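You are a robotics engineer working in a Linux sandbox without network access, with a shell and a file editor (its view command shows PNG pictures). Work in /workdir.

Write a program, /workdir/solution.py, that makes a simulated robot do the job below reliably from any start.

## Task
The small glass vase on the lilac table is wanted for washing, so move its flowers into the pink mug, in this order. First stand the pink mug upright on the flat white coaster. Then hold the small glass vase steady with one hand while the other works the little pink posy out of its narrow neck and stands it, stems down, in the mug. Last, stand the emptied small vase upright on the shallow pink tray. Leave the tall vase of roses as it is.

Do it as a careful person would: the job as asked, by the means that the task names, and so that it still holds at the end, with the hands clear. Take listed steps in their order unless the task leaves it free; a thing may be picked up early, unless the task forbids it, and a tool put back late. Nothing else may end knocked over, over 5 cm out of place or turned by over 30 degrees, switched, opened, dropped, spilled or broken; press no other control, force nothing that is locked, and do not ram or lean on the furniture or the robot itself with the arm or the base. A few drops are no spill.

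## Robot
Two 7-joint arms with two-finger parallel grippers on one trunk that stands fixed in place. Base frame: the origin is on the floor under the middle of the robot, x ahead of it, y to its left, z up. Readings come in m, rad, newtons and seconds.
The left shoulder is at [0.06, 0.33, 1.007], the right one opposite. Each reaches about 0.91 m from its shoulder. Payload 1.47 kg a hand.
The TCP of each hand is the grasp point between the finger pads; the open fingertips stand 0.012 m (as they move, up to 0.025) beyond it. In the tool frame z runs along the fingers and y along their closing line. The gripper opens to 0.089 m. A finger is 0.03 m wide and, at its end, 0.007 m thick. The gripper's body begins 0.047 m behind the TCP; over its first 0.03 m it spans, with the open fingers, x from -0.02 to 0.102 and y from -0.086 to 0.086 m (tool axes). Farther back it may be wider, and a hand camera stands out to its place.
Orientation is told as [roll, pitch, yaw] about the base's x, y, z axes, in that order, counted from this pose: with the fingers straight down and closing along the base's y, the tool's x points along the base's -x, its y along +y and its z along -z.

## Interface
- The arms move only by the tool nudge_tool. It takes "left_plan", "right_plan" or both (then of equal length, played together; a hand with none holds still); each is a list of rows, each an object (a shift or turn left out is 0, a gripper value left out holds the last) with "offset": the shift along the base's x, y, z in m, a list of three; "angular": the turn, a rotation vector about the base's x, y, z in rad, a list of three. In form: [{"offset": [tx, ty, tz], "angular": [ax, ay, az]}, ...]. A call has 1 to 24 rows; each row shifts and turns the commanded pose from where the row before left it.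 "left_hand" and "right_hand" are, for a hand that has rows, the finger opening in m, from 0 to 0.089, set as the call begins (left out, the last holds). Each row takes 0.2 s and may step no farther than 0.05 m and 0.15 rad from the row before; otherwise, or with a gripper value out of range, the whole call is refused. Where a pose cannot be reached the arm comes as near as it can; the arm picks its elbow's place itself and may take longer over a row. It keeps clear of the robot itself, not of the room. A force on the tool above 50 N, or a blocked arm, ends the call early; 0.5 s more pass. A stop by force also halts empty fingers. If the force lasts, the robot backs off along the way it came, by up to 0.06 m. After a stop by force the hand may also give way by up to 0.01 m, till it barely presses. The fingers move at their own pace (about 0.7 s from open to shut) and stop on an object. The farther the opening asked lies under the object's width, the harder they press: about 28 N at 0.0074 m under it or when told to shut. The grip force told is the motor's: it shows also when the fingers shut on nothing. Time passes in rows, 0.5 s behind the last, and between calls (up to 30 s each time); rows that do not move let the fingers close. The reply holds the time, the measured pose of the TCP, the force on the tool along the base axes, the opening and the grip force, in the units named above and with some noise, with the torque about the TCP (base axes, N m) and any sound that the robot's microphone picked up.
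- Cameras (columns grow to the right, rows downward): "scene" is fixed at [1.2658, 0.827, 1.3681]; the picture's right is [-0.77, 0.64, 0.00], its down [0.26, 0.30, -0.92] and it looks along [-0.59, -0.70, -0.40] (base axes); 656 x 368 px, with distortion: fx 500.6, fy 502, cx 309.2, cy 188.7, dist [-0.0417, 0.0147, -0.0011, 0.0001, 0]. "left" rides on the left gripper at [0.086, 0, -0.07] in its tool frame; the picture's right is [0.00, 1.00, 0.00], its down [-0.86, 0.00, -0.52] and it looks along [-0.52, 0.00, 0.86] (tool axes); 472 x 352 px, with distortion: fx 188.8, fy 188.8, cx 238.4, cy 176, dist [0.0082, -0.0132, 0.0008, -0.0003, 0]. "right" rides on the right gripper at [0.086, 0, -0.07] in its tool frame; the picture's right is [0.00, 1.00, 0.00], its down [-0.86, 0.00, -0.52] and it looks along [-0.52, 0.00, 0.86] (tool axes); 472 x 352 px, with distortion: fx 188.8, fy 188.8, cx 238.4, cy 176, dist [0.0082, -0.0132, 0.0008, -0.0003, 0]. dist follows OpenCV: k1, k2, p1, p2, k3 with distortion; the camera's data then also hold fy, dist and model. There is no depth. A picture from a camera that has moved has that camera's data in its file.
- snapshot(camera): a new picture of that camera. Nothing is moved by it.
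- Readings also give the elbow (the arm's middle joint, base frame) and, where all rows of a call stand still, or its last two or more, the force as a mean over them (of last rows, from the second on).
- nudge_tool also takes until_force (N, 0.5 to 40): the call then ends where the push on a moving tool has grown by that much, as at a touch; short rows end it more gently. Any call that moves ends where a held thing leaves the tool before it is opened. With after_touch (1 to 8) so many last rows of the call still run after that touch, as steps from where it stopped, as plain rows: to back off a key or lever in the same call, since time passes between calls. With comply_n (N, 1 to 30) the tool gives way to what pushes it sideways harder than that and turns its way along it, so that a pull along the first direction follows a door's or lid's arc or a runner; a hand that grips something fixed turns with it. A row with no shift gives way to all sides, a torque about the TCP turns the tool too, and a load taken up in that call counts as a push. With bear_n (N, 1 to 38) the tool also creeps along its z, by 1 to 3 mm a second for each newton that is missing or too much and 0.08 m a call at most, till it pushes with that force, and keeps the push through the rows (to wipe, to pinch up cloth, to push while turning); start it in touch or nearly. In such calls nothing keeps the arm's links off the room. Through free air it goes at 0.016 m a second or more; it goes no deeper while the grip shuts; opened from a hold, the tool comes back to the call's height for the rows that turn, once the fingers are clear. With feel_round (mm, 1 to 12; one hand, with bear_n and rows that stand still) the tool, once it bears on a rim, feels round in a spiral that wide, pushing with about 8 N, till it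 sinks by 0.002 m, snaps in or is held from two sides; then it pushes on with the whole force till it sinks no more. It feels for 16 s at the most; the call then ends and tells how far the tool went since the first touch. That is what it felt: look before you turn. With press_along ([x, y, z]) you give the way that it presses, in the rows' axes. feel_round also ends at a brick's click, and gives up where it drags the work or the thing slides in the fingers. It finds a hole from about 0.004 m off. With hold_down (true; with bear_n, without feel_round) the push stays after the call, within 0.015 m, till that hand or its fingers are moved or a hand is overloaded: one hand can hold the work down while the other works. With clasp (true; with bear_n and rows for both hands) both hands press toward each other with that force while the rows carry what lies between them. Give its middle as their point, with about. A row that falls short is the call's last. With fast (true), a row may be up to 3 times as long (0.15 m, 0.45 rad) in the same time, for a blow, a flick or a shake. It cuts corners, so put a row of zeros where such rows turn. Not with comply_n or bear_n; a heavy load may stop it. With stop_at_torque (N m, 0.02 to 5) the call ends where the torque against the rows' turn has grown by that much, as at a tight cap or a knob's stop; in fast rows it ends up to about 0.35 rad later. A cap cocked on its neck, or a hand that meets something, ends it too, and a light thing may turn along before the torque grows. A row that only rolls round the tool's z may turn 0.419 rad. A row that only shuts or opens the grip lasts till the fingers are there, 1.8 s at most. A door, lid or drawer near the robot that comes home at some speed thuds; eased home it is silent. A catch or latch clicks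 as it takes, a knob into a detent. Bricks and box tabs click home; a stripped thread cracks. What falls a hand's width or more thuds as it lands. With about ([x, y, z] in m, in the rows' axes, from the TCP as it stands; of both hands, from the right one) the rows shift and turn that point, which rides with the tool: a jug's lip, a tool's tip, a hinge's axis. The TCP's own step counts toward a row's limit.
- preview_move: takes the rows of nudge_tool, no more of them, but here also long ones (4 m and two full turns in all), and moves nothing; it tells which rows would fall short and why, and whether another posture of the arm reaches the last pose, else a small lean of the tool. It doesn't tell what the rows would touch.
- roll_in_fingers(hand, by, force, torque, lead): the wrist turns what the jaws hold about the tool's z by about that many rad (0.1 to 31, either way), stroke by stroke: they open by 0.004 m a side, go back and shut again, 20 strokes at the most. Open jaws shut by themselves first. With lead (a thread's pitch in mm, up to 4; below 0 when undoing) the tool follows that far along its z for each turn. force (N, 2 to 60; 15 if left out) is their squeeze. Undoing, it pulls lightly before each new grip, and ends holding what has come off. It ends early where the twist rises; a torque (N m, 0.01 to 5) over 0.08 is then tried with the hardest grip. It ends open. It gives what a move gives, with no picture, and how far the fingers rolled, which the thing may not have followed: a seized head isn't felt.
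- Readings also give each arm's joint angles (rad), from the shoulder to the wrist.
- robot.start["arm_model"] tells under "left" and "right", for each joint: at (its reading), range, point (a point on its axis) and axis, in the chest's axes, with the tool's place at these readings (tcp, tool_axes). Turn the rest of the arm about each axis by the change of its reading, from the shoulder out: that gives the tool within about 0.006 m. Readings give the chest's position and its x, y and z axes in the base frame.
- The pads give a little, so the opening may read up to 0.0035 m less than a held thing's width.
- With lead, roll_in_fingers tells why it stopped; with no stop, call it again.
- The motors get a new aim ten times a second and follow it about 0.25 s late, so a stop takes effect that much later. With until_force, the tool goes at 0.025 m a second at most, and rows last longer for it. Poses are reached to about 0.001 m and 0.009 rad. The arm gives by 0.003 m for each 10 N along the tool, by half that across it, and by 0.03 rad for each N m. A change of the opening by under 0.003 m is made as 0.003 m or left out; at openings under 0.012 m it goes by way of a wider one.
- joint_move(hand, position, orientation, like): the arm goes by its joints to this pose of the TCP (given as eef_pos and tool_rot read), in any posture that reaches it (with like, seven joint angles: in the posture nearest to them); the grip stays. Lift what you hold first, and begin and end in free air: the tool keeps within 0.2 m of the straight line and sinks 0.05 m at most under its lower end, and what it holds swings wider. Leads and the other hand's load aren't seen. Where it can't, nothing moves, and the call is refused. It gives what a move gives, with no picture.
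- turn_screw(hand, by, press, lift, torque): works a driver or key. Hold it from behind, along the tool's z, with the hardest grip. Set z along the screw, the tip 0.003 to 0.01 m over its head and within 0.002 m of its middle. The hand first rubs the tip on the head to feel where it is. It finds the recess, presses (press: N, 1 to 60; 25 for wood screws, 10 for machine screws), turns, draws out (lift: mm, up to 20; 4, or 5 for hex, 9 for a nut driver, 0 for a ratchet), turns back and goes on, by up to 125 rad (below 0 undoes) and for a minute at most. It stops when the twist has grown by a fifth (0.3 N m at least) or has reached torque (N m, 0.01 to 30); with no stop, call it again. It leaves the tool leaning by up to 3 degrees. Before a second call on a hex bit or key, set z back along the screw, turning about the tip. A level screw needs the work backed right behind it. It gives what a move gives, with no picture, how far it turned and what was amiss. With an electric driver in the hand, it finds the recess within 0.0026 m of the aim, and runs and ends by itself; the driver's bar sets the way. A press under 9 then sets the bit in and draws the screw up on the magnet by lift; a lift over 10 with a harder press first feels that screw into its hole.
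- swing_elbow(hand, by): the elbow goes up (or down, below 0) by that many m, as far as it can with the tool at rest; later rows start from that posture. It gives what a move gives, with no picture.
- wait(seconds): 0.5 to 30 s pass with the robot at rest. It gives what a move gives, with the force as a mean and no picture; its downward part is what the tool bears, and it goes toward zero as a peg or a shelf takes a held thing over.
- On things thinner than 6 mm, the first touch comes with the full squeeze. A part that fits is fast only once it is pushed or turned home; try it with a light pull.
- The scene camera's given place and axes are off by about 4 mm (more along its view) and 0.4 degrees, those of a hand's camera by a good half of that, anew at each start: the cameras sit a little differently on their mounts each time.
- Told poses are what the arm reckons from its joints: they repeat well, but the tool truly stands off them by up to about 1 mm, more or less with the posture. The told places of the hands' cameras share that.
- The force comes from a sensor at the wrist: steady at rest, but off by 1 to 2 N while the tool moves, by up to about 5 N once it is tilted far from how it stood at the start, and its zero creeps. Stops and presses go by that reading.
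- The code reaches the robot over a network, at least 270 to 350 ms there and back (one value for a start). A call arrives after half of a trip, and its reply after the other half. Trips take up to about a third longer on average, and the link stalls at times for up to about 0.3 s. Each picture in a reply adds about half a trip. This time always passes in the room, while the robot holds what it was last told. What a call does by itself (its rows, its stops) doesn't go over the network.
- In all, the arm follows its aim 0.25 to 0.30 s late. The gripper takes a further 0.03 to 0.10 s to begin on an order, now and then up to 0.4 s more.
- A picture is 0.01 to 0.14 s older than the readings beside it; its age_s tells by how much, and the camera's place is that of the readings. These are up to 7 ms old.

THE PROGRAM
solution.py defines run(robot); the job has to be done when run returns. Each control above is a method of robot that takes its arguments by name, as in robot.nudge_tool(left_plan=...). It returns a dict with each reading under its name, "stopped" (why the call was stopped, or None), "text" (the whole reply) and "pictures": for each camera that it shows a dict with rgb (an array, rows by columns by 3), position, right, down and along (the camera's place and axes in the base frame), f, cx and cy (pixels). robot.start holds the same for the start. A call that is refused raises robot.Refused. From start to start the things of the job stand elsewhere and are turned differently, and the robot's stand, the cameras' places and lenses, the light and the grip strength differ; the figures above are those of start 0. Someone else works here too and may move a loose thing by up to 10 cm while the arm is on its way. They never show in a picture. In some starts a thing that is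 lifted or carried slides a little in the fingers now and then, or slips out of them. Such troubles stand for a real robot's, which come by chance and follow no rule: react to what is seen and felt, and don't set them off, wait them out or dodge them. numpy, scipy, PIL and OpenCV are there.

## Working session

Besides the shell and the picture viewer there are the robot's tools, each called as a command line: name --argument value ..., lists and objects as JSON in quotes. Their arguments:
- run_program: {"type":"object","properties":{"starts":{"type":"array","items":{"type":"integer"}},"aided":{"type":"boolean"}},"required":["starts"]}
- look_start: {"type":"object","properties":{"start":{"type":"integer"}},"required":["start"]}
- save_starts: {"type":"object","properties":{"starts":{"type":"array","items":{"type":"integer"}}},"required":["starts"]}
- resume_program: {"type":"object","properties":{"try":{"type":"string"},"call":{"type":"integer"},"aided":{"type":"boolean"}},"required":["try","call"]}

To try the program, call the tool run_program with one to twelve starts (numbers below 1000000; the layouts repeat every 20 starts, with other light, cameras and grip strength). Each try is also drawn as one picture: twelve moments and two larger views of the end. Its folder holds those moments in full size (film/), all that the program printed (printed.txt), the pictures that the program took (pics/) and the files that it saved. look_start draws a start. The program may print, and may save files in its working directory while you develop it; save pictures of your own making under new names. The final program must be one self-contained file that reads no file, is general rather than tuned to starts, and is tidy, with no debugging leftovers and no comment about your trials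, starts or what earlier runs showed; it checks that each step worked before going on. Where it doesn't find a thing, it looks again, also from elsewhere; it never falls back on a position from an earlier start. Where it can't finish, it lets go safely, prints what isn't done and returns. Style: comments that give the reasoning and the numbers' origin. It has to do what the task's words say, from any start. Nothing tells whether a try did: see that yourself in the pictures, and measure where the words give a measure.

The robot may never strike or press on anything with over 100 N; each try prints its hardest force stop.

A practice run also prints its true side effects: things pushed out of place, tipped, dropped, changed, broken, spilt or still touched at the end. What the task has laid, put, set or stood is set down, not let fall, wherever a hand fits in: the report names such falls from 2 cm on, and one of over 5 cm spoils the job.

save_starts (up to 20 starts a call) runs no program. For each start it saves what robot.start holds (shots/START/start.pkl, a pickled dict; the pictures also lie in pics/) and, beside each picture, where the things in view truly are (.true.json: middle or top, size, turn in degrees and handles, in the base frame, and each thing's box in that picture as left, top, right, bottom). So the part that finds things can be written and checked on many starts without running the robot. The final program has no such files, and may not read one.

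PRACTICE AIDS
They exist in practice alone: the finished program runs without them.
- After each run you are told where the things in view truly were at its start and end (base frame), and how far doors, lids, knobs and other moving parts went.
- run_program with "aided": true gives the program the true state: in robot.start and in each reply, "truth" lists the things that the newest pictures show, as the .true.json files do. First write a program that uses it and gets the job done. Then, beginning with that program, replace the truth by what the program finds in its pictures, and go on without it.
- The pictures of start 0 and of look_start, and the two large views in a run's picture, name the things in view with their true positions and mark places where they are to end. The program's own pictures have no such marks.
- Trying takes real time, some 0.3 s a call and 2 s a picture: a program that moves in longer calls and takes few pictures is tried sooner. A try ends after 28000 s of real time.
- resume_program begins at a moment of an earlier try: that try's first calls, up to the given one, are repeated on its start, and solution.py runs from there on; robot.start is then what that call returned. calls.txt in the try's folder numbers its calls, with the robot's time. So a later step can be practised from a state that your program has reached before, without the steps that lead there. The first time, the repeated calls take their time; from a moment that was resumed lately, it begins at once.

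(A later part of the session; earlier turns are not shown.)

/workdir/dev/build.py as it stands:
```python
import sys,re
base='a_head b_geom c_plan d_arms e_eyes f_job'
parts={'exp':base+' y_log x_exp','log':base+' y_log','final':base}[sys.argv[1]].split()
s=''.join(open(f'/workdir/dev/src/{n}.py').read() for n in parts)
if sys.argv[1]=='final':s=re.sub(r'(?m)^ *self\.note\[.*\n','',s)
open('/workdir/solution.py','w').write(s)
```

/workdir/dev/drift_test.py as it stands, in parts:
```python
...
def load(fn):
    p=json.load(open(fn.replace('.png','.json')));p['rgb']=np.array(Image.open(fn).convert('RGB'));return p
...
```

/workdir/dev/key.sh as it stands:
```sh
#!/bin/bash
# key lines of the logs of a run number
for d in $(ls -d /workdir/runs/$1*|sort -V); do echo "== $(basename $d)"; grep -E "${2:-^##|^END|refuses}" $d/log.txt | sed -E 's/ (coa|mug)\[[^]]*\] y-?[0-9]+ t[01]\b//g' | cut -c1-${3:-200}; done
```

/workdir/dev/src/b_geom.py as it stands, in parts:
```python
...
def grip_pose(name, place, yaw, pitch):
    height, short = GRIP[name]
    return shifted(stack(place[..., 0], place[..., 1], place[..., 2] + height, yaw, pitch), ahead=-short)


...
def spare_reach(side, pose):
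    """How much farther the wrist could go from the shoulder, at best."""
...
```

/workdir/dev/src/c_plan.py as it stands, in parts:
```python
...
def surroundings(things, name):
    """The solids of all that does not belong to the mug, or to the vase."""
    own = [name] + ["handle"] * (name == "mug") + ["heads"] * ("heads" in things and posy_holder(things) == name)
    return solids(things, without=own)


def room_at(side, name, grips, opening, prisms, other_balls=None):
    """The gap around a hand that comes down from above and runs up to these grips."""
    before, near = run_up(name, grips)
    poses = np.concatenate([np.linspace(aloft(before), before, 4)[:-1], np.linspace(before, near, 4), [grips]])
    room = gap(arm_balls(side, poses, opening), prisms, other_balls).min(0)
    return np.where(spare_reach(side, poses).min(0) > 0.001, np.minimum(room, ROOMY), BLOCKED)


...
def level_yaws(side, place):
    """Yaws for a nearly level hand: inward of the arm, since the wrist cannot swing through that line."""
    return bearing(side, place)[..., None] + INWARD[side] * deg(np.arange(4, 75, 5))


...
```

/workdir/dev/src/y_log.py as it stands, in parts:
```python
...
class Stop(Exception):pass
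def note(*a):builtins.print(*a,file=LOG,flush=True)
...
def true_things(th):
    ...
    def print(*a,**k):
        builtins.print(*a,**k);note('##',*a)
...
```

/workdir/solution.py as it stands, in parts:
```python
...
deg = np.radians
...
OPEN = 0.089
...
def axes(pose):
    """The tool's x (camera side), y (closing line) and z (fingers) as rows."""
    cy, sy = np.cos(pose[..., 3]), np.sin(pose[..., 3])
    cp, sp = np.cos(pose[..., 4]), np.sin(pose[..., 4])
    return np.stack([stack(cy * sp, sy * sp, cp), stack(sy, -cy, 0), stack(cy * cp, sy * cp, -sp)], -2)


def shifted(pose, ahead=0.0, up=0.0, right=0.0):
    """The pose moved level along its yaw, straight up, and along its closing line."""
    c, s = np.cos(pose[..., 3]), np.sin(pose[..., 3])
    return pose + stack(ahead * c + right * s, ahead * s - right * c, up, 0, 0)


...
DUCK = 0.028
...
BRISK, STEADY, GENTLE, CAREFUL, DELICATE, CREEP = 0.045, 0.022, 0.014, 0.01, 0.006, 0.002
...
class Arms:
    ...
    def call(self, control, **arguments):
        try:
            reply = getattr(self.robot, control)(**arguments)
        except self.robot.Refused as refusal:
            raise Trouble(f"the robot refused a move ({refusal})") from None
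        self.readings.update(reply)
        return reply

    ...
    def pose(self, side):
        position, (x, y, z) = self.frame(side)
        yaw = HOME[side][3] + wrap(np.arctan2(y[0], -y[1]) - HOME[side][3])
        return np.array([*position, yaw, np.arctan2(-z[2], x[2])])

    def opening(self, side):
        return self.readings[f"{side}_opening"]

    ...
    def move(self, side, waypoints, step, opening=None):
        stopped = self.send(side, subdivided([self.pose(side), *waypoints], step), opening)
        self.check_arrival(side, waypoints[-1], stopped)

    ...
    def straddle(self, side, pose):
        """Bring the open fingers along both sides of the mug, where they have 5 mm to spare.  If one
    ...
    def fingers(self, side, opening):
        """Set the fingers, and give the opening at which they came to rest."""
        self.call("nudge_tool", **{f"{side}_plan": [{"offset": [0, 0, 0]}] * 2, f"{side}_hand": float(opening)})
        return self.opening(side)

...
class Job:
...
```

run_program --starts '[200,201,202,203,204,205,206,207,208,209]'

```text
start 200: the program ran to its end; ended at 237 s after 148 calls; force stops 0; side effects: none; picture: runs/048_start200/film.png
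truly, at the start (base frame, m): mug middle [0.629, 0.008, 0.808], turned -119.0 degrees; coaster middle [0.608, -0.142, 0.763], turned -130.0 degrees; small glass vase middle [0.8, -0.01, 0.795], turned -90.0 degrees; pink posy middle [0.8, -0.016, 0.835], turned -90.0 degrees; staff mug top [0.638, 0.024, 0.768], turned -119.0 degrees; nib drying tray middle [0.7, 0.17, 0.768], turned -90.0 degrees
truly, at the end (base frame, m): mug middle [0.614, -0.138, 0.812], turned 28.0 degrees; coaster middle [0.608, -0.142, 0.763], turned -130.0 degrees; small glass vase middle [0.7, 0.172, 0.799], turned -67.0 degrees; pink posy middle [0.586, -0.157, 0.841], turned -103.0 degrees; staff mug top [0.599, -0.146, 0.772], turned 28.0 degrees; nib drying tray middle [0.7, 0.17, 0.768], turned -90.0 degrees
truly, parts that move: lilac table near leaf first support bar slides from 0 (shut) to 420 (open) mm: 0 at the start, 0 to 0 on the way, 0 at the end; lilac table near leaf second support bar slides from 0 (shut) to 420 (open) mm: 0 at the start, 0 to 0 on the way, 0 at the end
Done: the posy stands in the mug on the coaster, and the vase on the tray.

start 201: the program ran to its end; ended at 123 s after 80 calls; force stops 0; side effects: none; picture: runs/048_start201/film.png
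truly, at the start (base frame, m): mug middle [0.584, -0.262, 0.809], turned -1.0 degrees; coaster middle [0.709, -0.283, 0.764], turned -93.0 degrees; small glass vase middle [0.75, -0.06, 0.795], turned -90.0 degrees; pink posy middle [0.75, -0.066, 0.835], turned -90.0 degrees; staff mug top [0.566, -0.262, 0.768], turned -1.0 degrees; nib drying tray middle [0.65, 0.12, 0.768], turned -90.0 degrees
truly, at the end (base frame, m): mug middle [0.718, -0.281, 0.813], turned 15.0 degrees; coaster middle [0.71, -0.282, 0.763], turned -93.0 degrees; small glass vase middle [0.648, 0.124, 0.799], turned -89.0 degrees; pink posy middle [0.717, -0.303, 0.869], turned 161.0 degrees; staff mug top [0.7, -0.285, 0.772], turned 15.0 degrees; nib drying tray middle [0.65, 0.12, 0.768], turned -91.0 degrees
Not done: the posy is not in the mug.

start 202: the program ran to its end; ended at 181 s after 118 calls; force stops 0; side effects: none; picture: runs/048_start202/film.png
truly, at the start (base frame, m): mug middle [0.492, -0.012, 0.808], turned 58.0 degrees; coaster middle [0.877, 0.018, 0.763], turned -131.0 degrees; small glass vase middle [0.75, 0.09, 0.795], turned -90.0 degrees; pink posy middle [0.75, 0.084, 0.835], turned -90.0 degrees; staff mug top [0.482, -0.027, 0.768], turned 58.0 degrees; nib drying tray middle [0.65, 0.27, 0.768], turned -90.0 degrees
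truly, at the end (base frame, m): mug middle [0.898, 0.023, 0.812], turned 25.0 degrees; coaster middle [0.89, 0.024, 0.763], turned -134.0 degrees; small glass vase middle [0.654, 0.269, 0.799], turned -61.0 degrees; pink posy middle [0.898, 0.015, 0.839], turned -70.0 degrees; staff mug top [0.882, 0.015, 0.772], turned 25.0 degrees; nib drying tray middle [0.65, 0.27, 0.768], turned -90.0 degrees
Starting over: the vase slipped from the left hand.
Starting over: the mug slipped from the right hand.
Done: the posy stands in the mug on the coaster, and the vase on the tray.

start 203: the program ran to its end; ended at 166 s after 101 calls; force stops 0; side effects: none; picture: runs/048_start203/film.png
truly, at the start (base frame, m): mug middle [0.503, -0.165, 0.809], turned 151.0 degrees; coaster middle [0.821, -0.059, 0.763], turned 99.0 degrees; small glass vase middle [0.75, 0.04, 0.795], turned -90.0 degrees; pink posy middle [0.75, 0.034, 0.835], turned -90.0 degrees; staff mug top [0.519, -0.174, 0.768], turned 151.0 degrees; nib drying tray middle [0.65, 0.22, 0.768], turned -90.0 degrees
truly, at the end (base frame, m): mug middle [0.827, -0.054, 0.812], turned 62.0 degrees; coaster middle [0.825, -0.059, 0.763], turned 100.0 degrees; small glass vase middle [0.652, 0.223, 0.799], turned -87.0 degrees; pink posy middle [0.815, -0.081, 0.842], turned -44.0 degrees; staff mug top [0.818, -0.07, 0.772], turned 62.0 degrees; nib drying tray middle [0.65, 0.22, 0.768], turned -90.0 degrees
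Starting over: the vase slipped from the left hand.
Done: the posy stands in the mug on the coaster, and the vase on the tray.

start 204: the program ran to its end; ended at 164 s after 105 calls; force stops 0; side effects: none; picture: runs/048_start204/film.png
truly, at the start (base frame, m): mug middle [0.568, -0.152, 0.808], turned 101.0 degrees; coaster middle [0.778, -0.11, 0.763], turned 78.0 degrees; small glass vase middle [0.75, -0.01, 0.795], turned -90.0 degrees; pink posy middle [0.75, -0.016, 0.835], turned -90.0 degrees; staff mug top [0.571, -0.17, 0.768], turned 101.0 degrees; nib drying tray middle [0.65, 0.17, 0.768], turned -90.0 degrees
truly, at the end (base frame, m): mug middle [0.782, -0.107, 0.812], turned 41.0 degrees; coaster middle [0.778, -0.11, 0.763], turned 79.0 degrees; small glass vase middle [0.641, 0.175, 0.799], turned -88.0 degrees; pink posy middle [0.761, -0.133, 0.839], turned 173.0 degrees; staff mug top [0.768, -0.118, 0.772], turned 41.0 degrees; nib drying tray middle [0.65, 0.17, 0.768], turned -90.0 degrees
Done: the posy stands in the mug on the coaster, and the vase on the tray.

start 205: the program ran to its end; ended at 126 s after 80 calls; force stops 0; side effects: none; picture: runs/048_start205/film.png
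truly, at the start (base frame, m): mug middle [0.499, -0.074, 0.808], turned 45.0 degrees; coaster middle [0.709, -0.182, 0.764], turned -93.0 degrees; small glass vase middle [0.75, 0.04, 0.795], turned -90.0 degrees; pink posy middle [0.75, 0.034, 0.835], turned -90.0 degrees; staff mug top [0.486, -0.087, 0.768], turned 45.0 degrees; nib drying tray middle [0.65, 0.22, 0.768], turned -90.0 degrees
truly, at the end (base frame, m): mug middle [0.719, -0.179, 0.813], turned 29.0 degrees; coaster middle [0.709, -0.181, 0.763], turned -93.0 degrees; small glass vase middle [0.655, 0.217, 0.799], turned -31.0 degrees; pink posy middle [0.689, -0.197, 0.841], turned -115.0 degrees; staff mug top [0.704, -0.187, 0.772], turned 29.0 degrees; nib drying tray middle [0.65, 0.22, 0.768], turned -90.0 degrees
Done: the posy stands in the mug on the coaster, and the vase on the tray.

start 206: the program ran to its end; ended at 178 s after 122 calls; force stops 0; side effects: none; picture: runs/048_start206/film.png
truly, at the start (base frame, m): mug middle [0.587, -0.156, 0.809], turned 68.0 degrees; coaster middle [0.755, -0.068, 0.763], turned 35.0 degrees; small glass vase middle [0.75, 0.04, 0.795], turned -90.0 degrees; pink posy middle [0.75, 0.034, 0.835], turned -90.0 degrees; staff mug top [0.58, -0.173, 0.768], turned 68.0 degrees; nib drying tray middle [0.65, 0.22, 0.768], turned -90.0 degrees
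truly, at the end (base frame, m): mug middle [0.754, -0.053, 0.812], turned 40.0 degrees; coaster middle [0.75, -0.057, 0.763], turned 36.0 degrees; small glass vase middle [0.648, 0.224, 0.799], turned -124.0 degrees; pink posy middle [0.717, -0.062, 0.851], turned -108.0 degrees; staff mug top [0.741, -0.065, 0.772], turned 40.0 degrees; nib drying tray middle [0.65, 0.22, 0.768], turned -90.0 degrees
Starting over: the vase slipped from the left hand.
Done: the posy stands in the mug on the coaster, and the vase on the tray.

start 207: the program ran to its end; ended at 155 s after 104 calls; force stops 0; side effects: none; picture: runs/048_start207/film.png
truly, at the start (base frame, m): mug middle [0.551, -0.084, 0.808], turned 126.0 degrees; coaster middle [0.709, -0.182, 0.764], turned -92.0 degrees; small glass vase middle [0.75, 0.04, 0.795], turned -90.0 degrees; pink posy middle [0.75, 0.034, 0.835], turned -90.0 degrees; staff mug top [0.561, -0.098, 0.768], turned 126.0 degrees; nib drying tray middle [0.65, 0.22, 0.768], turned -90.0 degrees; lilac table near leaf second support bar middle [0.817, -0.26, 0.691], slid to 0.0 (shut 0.0, open 0.42)
truly, at the end (base frame, m): mug middle [0.714, -0.179, 0.813], turned 35.0 degrees; coaster middle [0.71, -0.182, 0.763], turned -91.0 degrees; small glass vase middle [0.658, 0.217, 0.799], turned -85.0 degrees; pink posy middle [0.684, -0.189, 0.842], turned -114.0 degrees; staff mug top [0.699, -0.189, 0.772], turned 35.0 degrees; nib drying tray middle [0.652, 0.218, 0.768], turned -91.0 degrees
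truly, parts that move: lilac table near leaf second support bar slides from 0 (shut) to 420 (open) mm: 0 at the start, 0 to 0 on the way, 0 at the end
Starting over: something is in the left hand's way.
Starting over: the vase slipped from the left hand.
Starting over: the vase slipped from the left hand.
Done: the posy stands in the mug on the coaster, and the vase on the tray.

start 208: the program ran to its end; ended at 168 s after 106 calls; force stops 0; side effects: none; picture: runs/048_start208/film.png
truly, at the start (base frame, m): mug middle [0.498, 0.118, 0.808], turned -155.0 degrees; coaster middle [0.674, -0.084, 0.764], turned 89.0 degrees; small glass vase middle [0.75, 0.14, 0.795], turned -90.0 degrees; pink posy middle [0.75, 0.134, 0.835], turned -90.0 degrees; staff mug top [0.514, 0.126, 0.768], turned -155.0 degrees; nib drying tray middle [0.65, 0.32, 0.768], turned -90.0 degrees
truly, at the end (base frame, m): mug middle [0.677, -0.081, 0.813], turned 94.0 degrees; coaster middle [0.674, -0.086, 0.763], turned 89.0 degrees; small glass vase middle [0.655, 0.315, 0.799], turned -19.0 degrees; pink posy middle [0.672, -0.109, 0.842], turned -31.0 degrees; staff mug top [0.678, -0.098, 0.772], turned 94.0 degrees; nib drying tray middle [0.65, 0.32, 0.768], turned -90.0 degrees
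Done: the posy stands in the mug on the coaster, and the vase on the tray.

start 209: the program ran to its end; ended at 177 s after 111 calls; force stops 0; side effects: none; picture: runs/048_start209/film.png
truly, at the start (base frame, m): mug middle [0.489, 0.081, 0.808], turned -68.0 degrees; coaster middle [0.809, -0.07, 0.763], turned 10.0 degrees; small glass vase middle [0.75, 0.04, 0.795], turned -90.0 degrees; pink posy middle [0.75, 0.034, 0.835], turned -90.0 degrees; staff mug top [0.482, 0.098, 0.768], turned -68.0 degrees; nib drying tray middle [0.65, 0.221, 0.768], turned -90.0 degrees
truly, at the end (base frame, m): mug middle [0.817, -0.068, 0.812], turned -1.0 degrees; coaster middle [0.81, -0.071, 0.763], turned 9.0 degrees; small glass vase middle [0.652, 0.224, 0.799], turned -82.0 degrees; pink posy middle [0.787, -0.067, 0.84], turned 175.0 degrees; staff mug top [0.8, -0.068, 0.772], turned -1.0 degrees; nib drying tray middle [0.65, 0.221, 0.768], turned -91.0 degrees
Done: the posy stands in the mug on the coaster, and the vase on the tray.
```

```bash
cd /workdir/runs/048_start201; ls . film; ls pics | grep png | tail -22; tail -32 calls.txt
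```

```text
.:
calls.txt
film
film.png
pics
printed.txt
solution.py

film:
00_0s.png
01_6s.png
02_16s.png
03_28s.png
04_42s.png
05_53s.png
06_67s.png
07_81s.png
08_99s.png
09_108s.png
10_122s.png
11_123s.png
037_left.png
038_right.png
040_scene.png
041_left.png
042_right.png
054_scene.png
055_left.png
056_right.png
061_right.png
065_scene.png
066_left.png
067_right.png
068_right.png
077_scene.png
078_left.png
079_right.png
083_scene.png
084_left.png
085_right.png
092_scene.png
093_left.png
094_right.png
49 68.4 s snapshot
50 72.3 s nudge_tool
51 74.4 s nudge_tool
52 76.8 s nudge_tool
53 77.2 s snapshot
54 81.2 s nudge_tool
55 84.7 s nudge_tool
56 85.0 s snapshot
57 85.6 s snapshot
58 86.1 s snapshot
59 87.0 s snapshot
60 90.0 s nudge_tool
61 91.8 s nudge_tool
62 93.4 s nudge_tool
63 95.6 s nudge_tool
64 98.7 s nudge_tool
65 101.5 s nudge_tool
66 101.8 s snapshot
67 102.3 s snapshot
68 102.9 s snapshot
69 103.8 s preview_move
70 108.3 s nudge_tool
71 108.6 s snapshot
72 109.1 s snapshot
73 109.7 s snapshot
74 113.4 s nudge_tool
75 115.1 s nudge_tool
76 118.1 s nudge_tool
77 121.6 s nudge_tool
78 121.9 s snapshot
79 122.5 s snapshot
80 123.0 s snapshot
```

View /workdir/runs/048_start201/film.png

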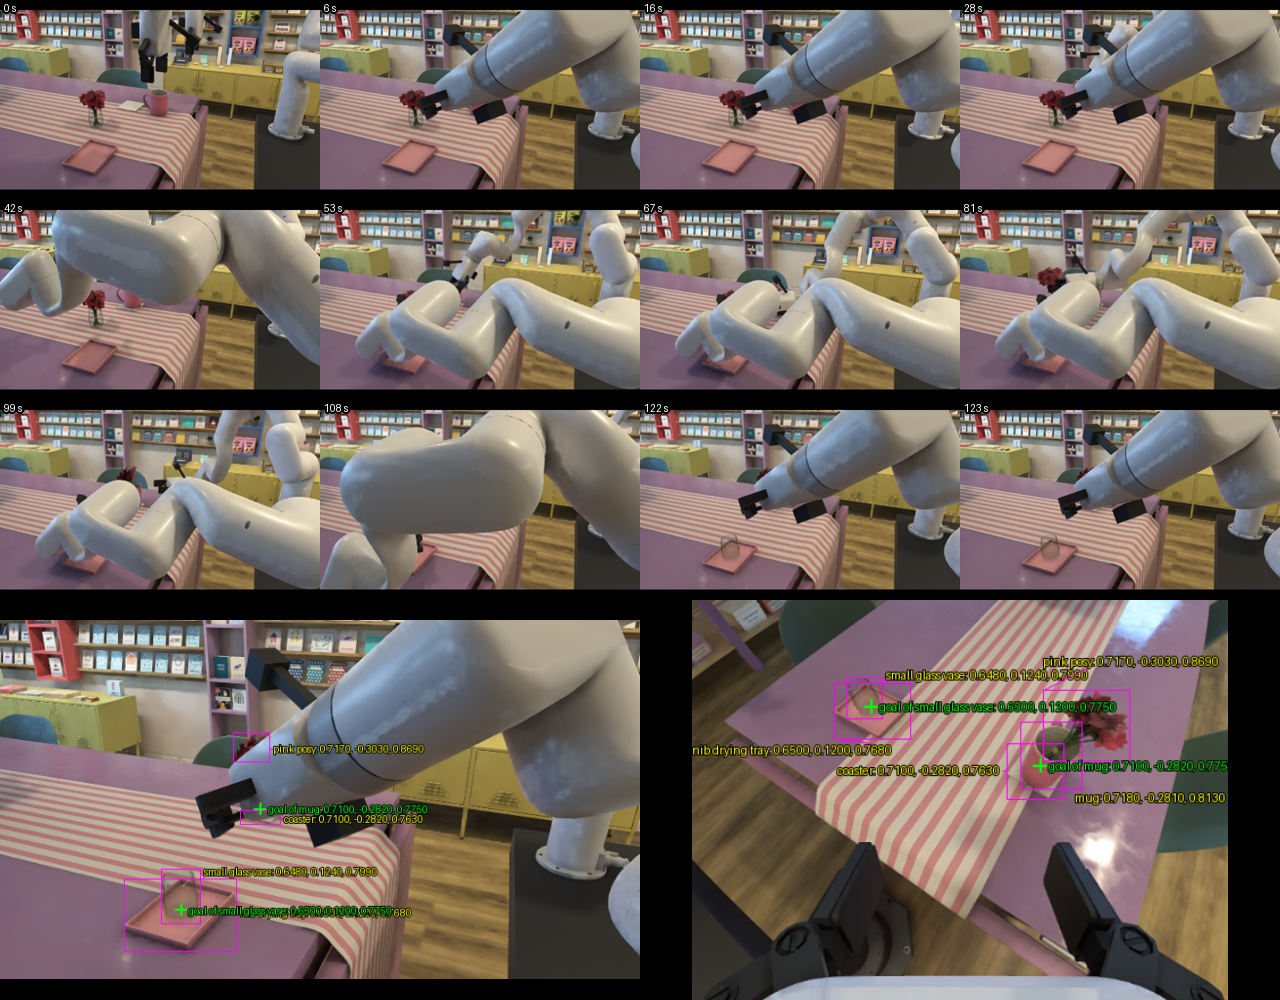

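```bash
cd /workdir/runs/048_start201/pics; python - <<'EOF'
import cv2,numpy as np,json
n=['061_right','065_scene','066_left','067_right','078_left','079_right']
ims=[cv2.resize(cv2.imread(k+'.png'),(590,440)) for k in n]
cv2.imwrite('/workdir/dev/v.png',np.vstack([np.hstack(ims[:3]),np.hstack(ims[3:])]))
for k in n[2:4]+['068_right']:
    j=json.load(open(k+'.json'));print(k,{a:j[a] for a in('position','along')})
EOF
ls ../; head -c 600 ../calls.txt | head -3
```

```text
066_left {'position': [0.743, 0.0106, 0.8988], 'along': [0.0809, -0.7774, -0.6238]}
067_right {'position': [0.6307, -0.332, 1.0432], 'along': [0.7207, 0.4618, -0.517]}
068_right {'position': [0.6307, -0.332, 1.0432], 'along': [0.7208, 0.4618, -0.517]}
calls.txt
film
film.png
pics
printed.txt
solution.py
1 2.3 s joint_move
2 5.3 s joint_move
3 5.7 s snapshot
```

View /workdir/dev/v.png

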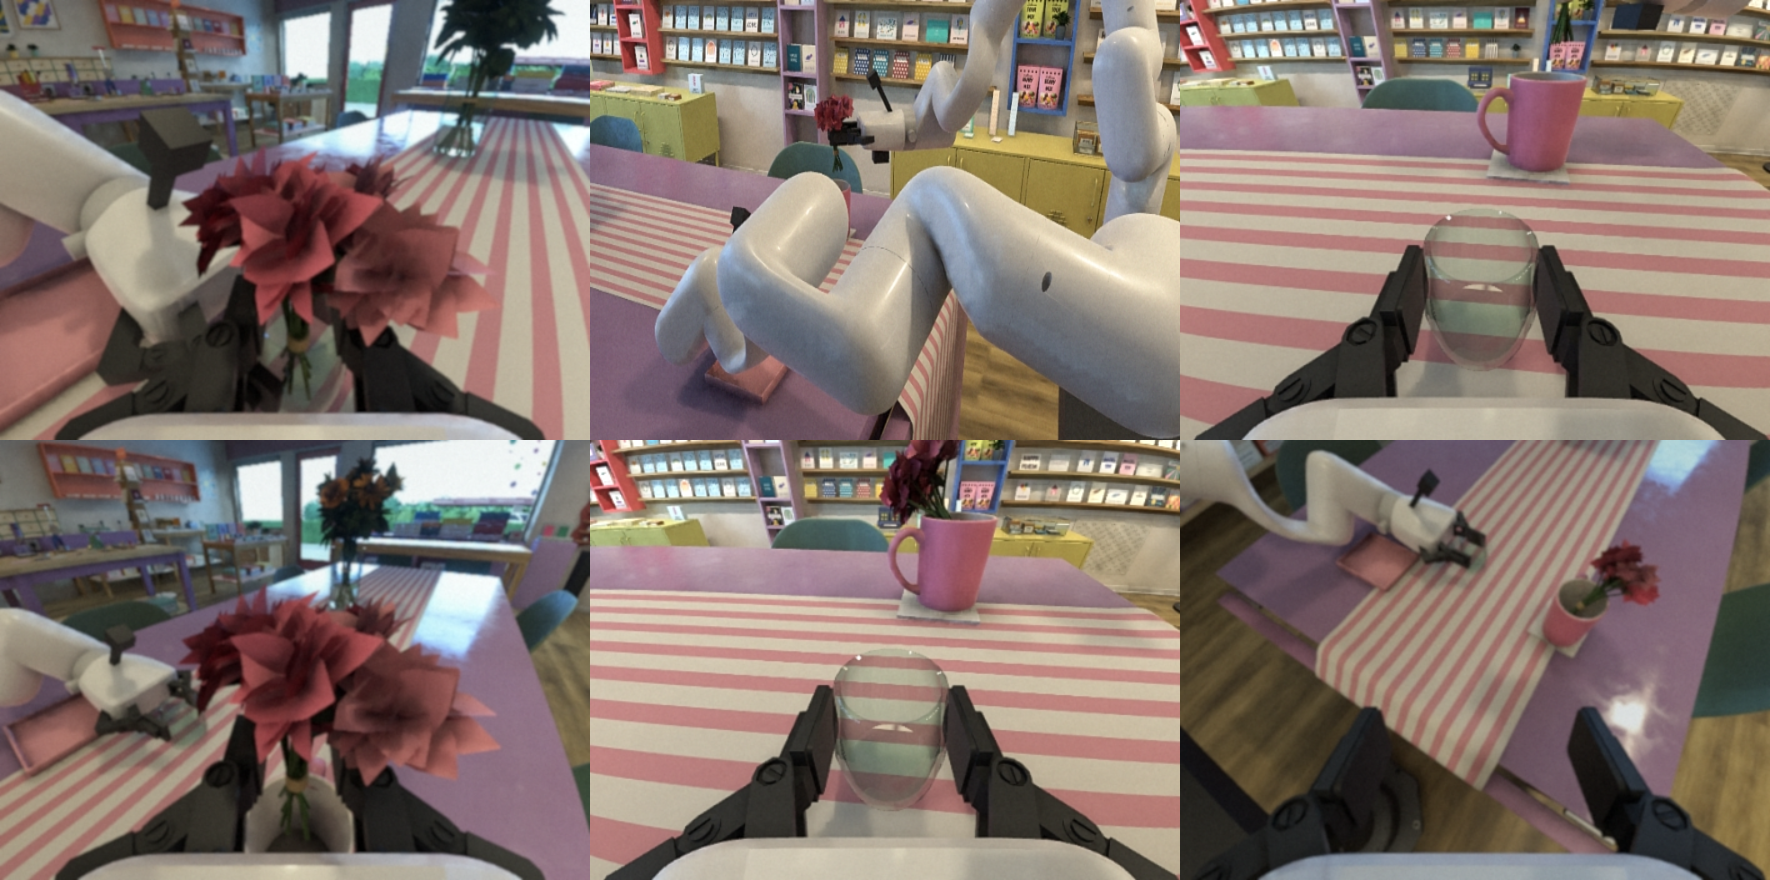

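```bash
cd /workdir/dev; cp /workdir/solution.py final_048.py; cat > src/x_exp.py <<'EOF'

def stand_posy_in_mug(job):
    A=job.arms;R=A.pose('right')
    def show(w):
        A.call('snapshot',camera='left')
        T=true_things(TH);t=TH['pink posy'];a=deg(t['yaw']);M=axes(R)[[2,1],:2]
        c=np.array(t['centre']);h=M@(A.pose('right')[:2]-T['mug'][:2])*1000;q=M@(c[:2]-0.006*np.array([np.cos(a),np.sin(a)])-T['mug'][:2])*1000
        note('## %-6s hand(%.0f %.0f z%.0f o%.0f) posy(%.0f %.0f z%.0f t%d)'%(w,*h,1000*A.pose('right')[2],1000*A.opening('right'),*q,1000*c[2],t['tilt']))
    show('start')
    for o in (0.055,OPEN):A.fingers('right',o);show('open')
    A.straddle('right',shifted(R,up=-DUCK));show('duck')
    for k in range(2):
        if TH['pink posy']['tilt']<20:break
        A.move('right',[shifted(R,up=.002)],CAREFUL);show('rise')
        A.fingers('right',0.);show('shut')
        for o in (0.055,OPEN):A.fingers('right',o);show('open')
        A.straddle('right',shifted(R,up=-DUCK));show('duck')
    A.move('right',[shifted(A.pose('right'),ahead=-.095)],CAREFUL);show('back')
def _run(robot):
    job=Job(robot);stand_posy_in_mug(job)
EOF
python build.py exp
```

```text
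(no output)
```

resume_program --try "048_start201" --call 60 --aided true

```text
start 201: the program ran to its end; ended at 101 s after 9 calls; force stops 0; side effects: bud vase is still touched; runner is still touched; picture: runs/049_start201/film.png
truly, at the start (base frame, m): mug middle [0.584, -0.262, 0.809], turned -1.0 degrees; coaster middle [0.709, -0.283, 0.764], turned -93.0 degrees; small glass vase middle [0.75, -0.06, 0.795], turned -90.0 degrees; pink posy middle [0.75, -0.066, 0.835], turned -90.0 degrees; staff mug top [0.566, -0.262, 0.768], turned -1.0 degrees; nib drying tray middle [0.65, 0.12, 0.768], turned -90.0 degrees
truly, at the end (base frame, m): mug middle [0.718, -0.281, 0.813], turned 15.0 degrees; coaster middle [0.71, -0.282, 0.763], turned -93.0 degrees; small glass vase middle [0.75, -0.06, 0.795], turned -90.0 degrees; pink posy middle [0.694, -0.297, 0.84], turned -140.0 degrees; staff mug top [0.7, -0.285, 0.772], turned 15.0 degrees; nib drying tray middle [0.65, 0.12, 0.768], turned -90.0 degrees
truly, parts that move: lilac table near leaf second support bar slides from 0 (shut) to 420 (open) mm: 0 at the start, 0 to 0 on the way, 0 at the end; lilac table near leaf first support bar slides from 0 (shut) to 420 (open) mm: 0 at the start, 0 to 0 on the way, 0 at the end
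```

resume_program --try "048_start201" --call 60 --aided true

```text
start 201: the program ran to its end; ended at 101 s after 9 calls; force stops 0; side effects: bud vase is still touched; runner is still touched; picture: runs/050_start201/film.png
truly, at the start (base frame, m): mug middle [0.584, -0.262, 0.809], turned -1.0 degrees; coaster middle [0.709, -0.283, 0.764], turned -93.0 degrees; small glass vase middle [0.75, -0.06, 0.795], turned -90.0 degrees; pink posy middle [0.75, -0.066, 0.835], turned -90.0 degrees; staff mug top [0.566, -0.262, 0.768], turned -1.0 degrees; nib drying tray middle [0.65, 0.12, 0.768], turned -90.0 degrees
truly, at the end (base frame, m): mug middle [0.718, -0.281, 0.813], turned 15.0 degrees; coaster middle [0.71, -0.282, 0.763], turned -93.0 degrees; small glass vase middle [0.75, -0.06, 0.795], turned -90.0 degrees; pink posy middle [0.694, -0.297, 0.84], turned -140.0 degrees; staff mug top [0.7, -0.285, 0.772], turned 15.0 degrees; nib drying tray middle [0.65, 0.12, 0.768], turned -90.0 degrees
```

resume_program --try "048_start201" --call 60 --aided true

```text
start 201: the program ran to its end; ended at 101 s after 9 calls; force stops 0; side effects: bud vase is still touched; runner is still touched; picture: runs/051_start201/film.png
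truly, at the start (base frame, m): mug middle [0.584, -0.262, 0.809], turned -1.0 degrees; coaster middle [0.709, -0.283, 0.764], turned -93.0 degrees; small glass vase middle [0.75, -0.06, 0.795], turned -90.0 degrees; pink posy middle [0.75, -0.066, 0.835], turned -90.0 degrees; staff mug top [0.566, -0.262, 0.768], turned -1.0 degrees; nib drying tray middle [0.65, 0.12, 0.768], turned -90.0 degrees
truly, at the end (base frame, m): mug middle [0.718, -0.28, 0.813], turned 15.0 degrees; coaster middle [0.71, -0.281, 0.763], turned -93.0 degrees; small glass vase middle [0.75, -0.06, 0.795], turned -90.0 degrees; pink posy middle [0.685, -0.294, 0.841], turned -110.0 degrees; staff mug top [0.7, -0.284, 0.772], turned 15.0 degrees; nib drying tray middle [0.65, 0.12, 0.768], turned -90.0 degrees
```

```bash
cd /workdir/dev; for n in 049 050 051; do ./key.sh $n "^##|Error|Trouble" 120; done; cp final_048.py ../solution.py
```

```text
== 049_start201
## start  hand(-24 4 z876 o33) posy(-12 3 z876 t7)
## open   hand(-24 4 z876 o55) posy(-14 5 z873 t7)
## open   hand(-24 4 z876 o89) posy(-5 6 z840 t6)
## duck   hand(-23 3 z848 o89) posy(-5 6 z840 t6)
## back   hand(-118 3 z848 o89) posy(-5 6 z840 t6)
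== 050_start201
## start  hand(-24 4 z876 o33) posy(-12 3 z876 t7)
## open   hand(-24 4 z876 o55) posy(-14 5 z873 t7)
## open   hand(-24 4 z876 o89) posy(-5 6 z840 t6)
## duck   hand(-23 4 z848 o89) posy(-5 6 z840 t6)
## back   hand(-119 4 z849 o89) posy(-5 6 z840 t6)
== 051_start201
## start  hand(-24 4 z876 o32) posy(-12 2 z876 t8)
## open   hand(-24 4 z876 o54) posy(-14 3 z873 t6)
## open   hand(-24 4 z876 o88) posy(-18 -7 z870 t11)
## duck   hand(-24 5 z848 o88) posy(-12 -4 z842 t8)
## back   hand(-118 4 z848 o88) posy(-12 -4 z841 t6)
```

run_program --starts '[210,211,212,213,214,215,216,217,218,219]'

```text
start 210: the program ran to its end; ended at 227 s after 152 calls; force stops 0; side effects: none; picture: runs/052_start210/film.png
truly, at the start (base frame, m): mug middle [0.541, -0.06, 0.808], turned -80.0 degrees; coaster middle [0.874, -0.125, 0.763], turned 53.0 degrees; small glass vase middle [0.75, -0.06, 0.795], turned -90.0 degrees; pink posy middle [0.75, -0.066, 0.835], turned -90.0 degrees; staff mug top [0.538, -0.042, 0.768], turned -80.0 degrees; nib drying tray middle [0.65, 0.12, 0.768], turned -90.0 degrees
truly, at the end (base frame, m): mug middle [0.9, -0.091, 0.812], turned 34.0 degrees; coaster middle [0.892, -0.094, 0.763], turned 57.0 degrees; small glass vase middle [0.647, 0.115, 0.799], turned -85.0 degrees; pink posy middle [0.873, -0.113, 0.841], turned -100.0 degrees; staff mug top [0.885, -0.101, 0.772], turned 34.0 degrees; nib drying tray middle [0.65, 0.12, 0.768], turned -90.0 degrees
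Starting over: the mug slipped from the right hand.
Starting over: the mug is not as it was.
Starting over: no hand can slide the mug back.
Starting over: no hand can slide the mug back.
Starting over: no hand can slide the mug back.
Starting over: no hand can slide the mug back.
Starting over: no hand can slide the mug back.
Starting over: no hand can slide the mug back.
Starting over: no hand can slide the mug back.
Not done: the coaster has crept from its place.

start 211: the program ran to its end; ended at 165 s after 103 calls; force stops 0; side effects: none; picture: runs/052_start211/film.png
truly, at the start (base frame, m): mug middle [0.522, 0.062, 0.809], turned 80.0 degrees; coaster middle [0.886, -0.115, 0.763], turned -97.0 degrees; small glass vase middle [0.75, -0.06, 0.795], turned -90.0 degrees; pink posy middle [0.75, -0.066, 0.835], turned -90.0 degrees; staff mug top [0.519, 0.045, 0.768], turned 80.0 degrees; nib drying tray middle [0.65, 0.12, 0.768], turned -90.0 degrees
truly, at the end (base frame, m): mug middle [0.895, -0.112, 0.812], turned 34.0 degrees; coaster middle [0.886, -0.115, 0.763], turned -97.0 degrees; small glass vase middle [0.647, 0.124, 0.799], turned -67.0 degrees; pink posy middle [0.884, -0.135, 0.841], turned -50.0 degrees; staff mug top [0.88, -0.122, 0.772], turned 34.0 degrees; nib drying tray middle [0.65, 0.12, 0.768], turned -90.0 degrees
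Done: the posy stands in the mug on the coaster, and the vase on the tray.

start 212: the program ran to its end; ended at 268 s after 177 calls; force stops 0; side effects: none; picture: runs/052_start212/film.png
truly, at the start (base frame, m): mug middle [0.506, -0.014, 0.808], turned 86.0 degrees; coaster middle [0.637, -0.003, 0.763], turned -104.0 degrees; small glass vase middle [0.75, 0.09, 0.795], turned -90.0 degrees; pink posy middle [0.75, 0.084, 0.835], turned -90.0 degrees; staff mug top [0.505, -0.032, 0.768], turned 86.0 degrees; nib drying tray middle [0.65, 0.27, 0.768], turned -90.0 degrees
truly, at the end (base frame, m): mug middle [0.643, -0.006, 0.812], turned 50.0 degrees; coaster middle [0.637, -0.003, 0.763], turned -104.0 degrees; small glass vase middle [0.652, 0.276, 0.799], turned -54.0 degrees; pink posy middle [0.64, -0.014, 0.842], turned 155.0 degrees; staff mug top [0.632, -0.02, 0.772], turned 50.0 degrees; nib drying tray middle [0.65, 0.27, 0.768], turned -90.0 degrees
Starting over: the vase slipped from the left hand.
Starting over: the vase slipped from the left hand.
Starting over: the vase slipped from the left hand.
Done: the posy stands in the mug on the coaster, and the vase on the tray.

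start 213: the program ran to its end; ended at 157 s after 99 calls; force stops 0; side effects: none; picture: runs/052_start213/film.png
truly, at the start (base frame, m): mug middle [0.52, -0.106, 0.809], turned 164.0 degrees; coaster middle [0.708, -0.131, 0.764], turned -91.0 degrees; small glass vase middle [0.75, 0.09, 0.795], turned -90.0 degrees; pink posy middle [0.75, 0.084, 0.835], turned -90.0 degrees; staff mug top [0.538, -0.112, 0.768], turned 164.0 degrees; nib drying tray middle [0.65, 0.27, 0.768], turned -90.0 degrees
truly, at the end (base frame, m): mug middle [0.712, -0.126, 0.813], turned 39.0 degrees; coaster middle [0.709, -0.132, 0.763], turned -90.0 degrees; small glass vase middle [0.653, 0.272, 0.799], turned -79.0 degrees; pink posy middle [0.7, -0.161, 0.852], turned -176.0 degrees; staff mug top [0.698, -0.136, 0.772], turned 39.0 degrees; nib drying tray middle [0.65, 0.27, 0.768], turned -90.0 degrees
Starting over: the vase slipped from the left hand.
Done: the posy stands in the mug on the coaster, and the vase on the tray.

start 214: the program ran to its end; ended at 215 s after 128 calls; force stops 0; side effects: none; picture: runs/052_start214/film.png
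truly, at the start (base frame, m): mug middle [0.508, -0.04, 0.808], turned -129.0 degrees; coaster middle [0.802, -0.07, 0.763], turned 104.0 degrees; small glass vase middle [0.75, 0.04, 0.795], turned -90.0 degrees; pink posy middle [0.75, 0.034, 0.835], turned -90.0 degrees; staff mug top [0.519, -0.026, 0.768], turned -129.0 degrees; nib drying tray middle [0.65, 0.22, 0.768], turned -90.0 degrees
truly, at the end (base frame, m): mug middle [0.812, -0.064, 0.812], turned 36.0 degrees; coaster middle [0.803, -0.068, 0.763], turned 103.0 degrees; small glass vase middle [0.651, 0.226, 0.799], turned -81.0 degrees; pink posy middle [0.801, -0.097, 0.852], turned -173.0 degrees; staff mug top [0.797, -0.075, 0.772], turned 36.0 degrees; nib drying tray middle [0.65, 0.22, 0.768], turned -90.0 degrees
Done: the posy stands in the mug on the coaster, and the vase on the tray.

start 215: the program ran to its end; ended at 204 s after 126 calls; force stops 0; side effects: none; picture: runs/052_start215/film.png
truly, at the start (base frame, m): mug middle [0.631, -0.163, 0.808], turned -100.0 degrees; coaster middle [0.841, -0.11, 0.763], turned -74.0 degrees; small glass vase middle [0.8, -0.01, 0.795], turned -90.0 degrees; pink posy middle [0.8, -0.016, 0.835], turned -90.0 degrees; staff mug top [0.634, -0.145, 0.768], turned -100.0 degrees; nib drying tray middle [0.7, 0.17, 0.768], turned -90.0 degrees
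truly, at the end (base frame, m): mug middle [0.855, -0.108, 0.812], turned 27.0 degrees; coaster middle [0.843, -0.111, 0.763], turned -74.0 degrees; small glass vase middle [0.698, 0.164, 0.799], turned -138.0 degrees; pink posy middle [0.838, -0.127, 0.842], turned 166.0 degrees; staff mug top [0.839, -0.117, 0.772], turned 27.0 degrees; nib drying tray middle [0.7, 0.17, 0.768], turned -90.0 degrees
truly, parts that move: lilac table near leaf first support bar slides from 0 (shut) to 420 (open) mm: 0 at the start, 0 to 0 on the way, 0 at the end; lilac table near leaf second support bar slides from 0 (shut) to 420 (open) mm: 0 at the start, 0 to 0 on the way, 0 at the end
Done: the posy stands in the mug on the coaster, and the vase on the tray.

start 216: the program ran to its end; ended at 178 s after 118 calls; force stops 0; side effects: none; picture: runs/052_start216/film.png
truly, at the start (base frame, m): mug middle [0.649, -0.093, 0.808], turned -57.0 degrees; coaster middle [0.703, -0.278, 0.764], turned -15.0 degrees; small glass vase middle [0.8, -0.06, 0.795], turned -90.0 degrees; pink posy middle [0.8, -0.066, 0.835], turned -90.0 degrees; staff mug top [0.639, -0.078, 0.768], turned -57.0 degrees; nib drying tray middle [0.7, 0.12, 0.768], turned -90.0 degrees
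truly, at the end (base frame, m): mug middle [0.707, -0.278, 0.813], turned 36.0 degrees; coaster middle [0.703, -0.279, 0.763], turned -4.0 degrees; small glass vase middle [0.708, 0.119, 0.799], turned -144.0 degrees; pink posy middle [0.68, -0.3, 0.84], turned 154.0 degrees; staff mug top [0.692, -0.288, 0.772], turned 36.0 degrees; nib drying tray middle [0.7, 0.12, 0.768], turned -90.0 degrees
truly, parts that move: lilac table near leaf first support bar slides from 0 (shut) to 420 (open) mm: 0 at the start, 0 to 0 on the way, 0 at the end; lilac table near leaf second support bar slides from 0 (shut) to 420 (open) mm: 0 at the start, 0 to 0 on the way, 0 at the end
Starting over: something is in the left hand's way.
Done: the posy stands in the mug on the coaster, and the vase on the tray.

start 217: the program ran to its end; ended at 176 s after 111 calls; force stops 0; side effects: none; picture: runs/052_start217/film.png
truly, at the start (base frame, m): mug middle [0.571, -0.092, 0.808], turned -154.0 degrees; coaster middle [0.834, -0.075, 0.763], turned -24.0 degrees; small glass vase middle [0.75, 0.04, 0.795], turned -90.0 degrees; pink posy middle [0.75, 0.034, 0.835], turned -90.0 degrees; staff mug top [0.587, -0.084, 0.768], turned -154.0 degrees; nib drying tray middle [0.65, 0.22, 0.768], turned -90.0 degrees
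truly, at the end (base frame, m): mug middle [0.838, -0.067, 0.812], turned 69.0 degrees; coaster middle [0.835, -0.074, 0.763], turned -24.0 degrees; small glass vase middle [0.65, 0.232, 0.799], turned -35.0 degrees; pink posy middle [0.824, -0.092, 0.842], turned -35.0 degrees; staff mug top [0.831, -0.084, 0.772], turned 69.0 degrees; nib drying tray middle [0.65, 0.22, 0.768], turned -91.0 degrees
Starting over: the vase slipped from the left hand.
Starting over: something is in the left hand's way.
Done: the posy stands in the mug on the coaster, and the vase on the tray.

start 218: the program ran to its end; ended at 201 s after 131 calls; force stops 0; side effects: none; picture: runs/052_start218/film.png
truly, at the start (base frame, m): mug middle [0.547, -0.142, 0.809], turned 155.0 degrees; coaster middle [0.786, -0.064, 0.763], turned 91.0 degrees; small glass vase middle [0.75, 0.04, 0.795], turned -90.0 degrees; pink posy middle [0.75, 0.034, 0.835], turned -90.0 degrees; staff mug top [0.564, -0.15, 0.768], turned 155.0 degrees; nib drying tray middle [0.65, 0.22, 0.768], turned -90.0 degrees
truly, at the end (base frame, m): mug middle [0.783, -0.06, 0.812], turned 42.0 degrees; coaster middle [0.773, -0.067, 0.763], turned 88.0 degrees; small glass vase middle [0.648, 0.219, 0.799], turned -25.0 degrees; pink posy middle [0.776, -0.1, 0.851], turned -63.0 degrees; staff mug top [0.77, -0.072, 0.772], turned 42.0 degrees; nib drying tray middle [0.65, 0.219, 0.768], turned -90.0 degrees
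Done: the posy stands in the mug on the coaster, and the vase on the tray.

start 219: the program ran to its end; ended at 173 s after 105 calls; force stops 0; side effects: none; picture: runs/052_start219/film.png
truly, at the start (base frame, m): mug middle [0.545, -0.014, 0.808], turned -104.0 degrees; coaster middle [0.7, -0.073, 0.763], turned 59.0 degrees; small glass vase middle [0.75, 0.04, 0.795], turned -90.0 degrees; pink posy middle [0.75, 0.034, 0.835], turned -90.0 degrees; staff mug top [0.549, 0.004, 0.768], turned -104.0 degrees; nib drying tray middle [0.65, 0.22, 0.768], turned -90.0 degrees
truly, at the end (base frame, m): mug middle [0.706, -0.069, 0.812], turned 45.0 degrees; coaster middle [0.698, -0.076, 0.763], turned 59.0 degrees; small glass vase middle [0.655, 0.223, 0.799], turned -25.0 degrees; pink posy middle [0.682, -0.093, 0.841], turned -86.0 degrees; staff mug top [0.693, -0.082, 0.772], turned 45.0 degrees; nib drying tray middle [0.65, 0.22, 0.768], turned -91.0 degrees
Done: the posy stands in the mug on the coaster, and the vase on the tray.
```

```bash
cd /workdir/dev; export OMP_NUM_THREADS=1; awk '{print $1,$2,$4}' ../runs/052_start210/calls.txt | tail -45 | tr '\n' ';'; cat > /tmp/w.py <<'EOF'
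exec(open('/workdir/dev/showlook.py').read().split("if __name__")[0])
T={'mug':np.array([.885,-.101,.765,deg(34)]),'coaster':np.array([.892,-.094,.761,1.]),'vase':np.array([.647,.115,.764,0]),'tray':np.array([.65,.12,.761,1.57]),'heads':np.array([.873,-.11,.88,0])}
for side in('right','left'):
    g=grip_pose('wall',T['mug'],level_yaws(side,T['mug']),0.)
    print(side,np.degrees(g[:,3]).round(),'\n',(1000*spare_reach(side,g)).round(),'\n',(1000*room_at(side,'wall',g,OPEN,surroundings(T,'mug'))).round())
for p in(10,20):
    g=grip_pose('wall',T['mug'],level_yaws('right',T['mug']),deg(p));print(p,(1000*spare_reach('right',g)).round())
EOF
python /tmp/w.py
```

```text
108 184.0 snapshot;109 184.5 snapshot;110 185.0 snapshot;111 186.0 preview_move;112 189.8 nudge_tool;113 190.1 snapshot;114 190.7 snapshot;115 191.2 snapshot;116 195.5 nudge_tool;117 197.1 nudge_tool;118 200.3 nudge_tool;119 203.8 nudge_tool;120 204.1 snapshot;121 204.6 snapshot;122 205.1 snapshot;123 205.7 preview_move;124 208.7 nudge_tool;125 209.0 snapshot;126 209.5 snapshot;127 210.0 snapshot;128 213.6 nudge_tool;129 213.9 snapshot;130 214.6 snapshot;131 215.1 snapshot;132 215.7 snapshot;133 216.2 snapshot;134 216.8 snapshot;135 217.4 snapshot;136 217.9 snapshot;137 218.5 snapshot;138 219.1 snapshot;139 219.6 snapshot;140 220.1 snapshot;141 220.7 snapshot;142 221.2 snapshot;143 221.8 snapshot;144 222.4 snapshot;145 223.0 snapshot;146 223.5 snapshot;147 224.0 snapshot;148 224.6 snapshot;149 225.1 snapshot;150 225.8 snapshot;151 226.3 snapshot;152 226.8 snapshot;right [20. 25. 30. 35. 40. 45. 50. 55. 60. 65. 70. 75. 80. 85. 90.] 
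 [  39.   39.   39.   38.   34.   27.   19.    7.   -6.  -21.  -38.  -56.
  -76.  -97. -118.] 
 [   25.    25.    25.    25.    25.    25.    25.    25. -1000. -1000.
 -1000. -1000. -1000. -1000. -1000.]
left [ -32.  -37.  -42.  -47.  -52.  -57.  -62.  -67.  -72.  -77.  -82.  -87.
  -92.  -97. -102.] 
 [ -35.  -34.  -34.  -35.  -39.  -45.  -53.  -64.  -77.  -92. -109. -127.
 -146. -167. -188.] 
 [-1000. -1000. -1000. -1000. -1000. -1000. -1000. -1000. -1000. -1000.
 -1000. -1000. -1000. -1000. -1000.]
10 [  31.   36.   39.   39.   36.   31.   23.   13.    0.  -15.  -31.  -49.
  -69.  -89. -110.]
20 [  36.   38.   39.   39.   36.   31.   23.   13.    1.  -13.  -29.  -46.
  -64.  -84. -104.]
```

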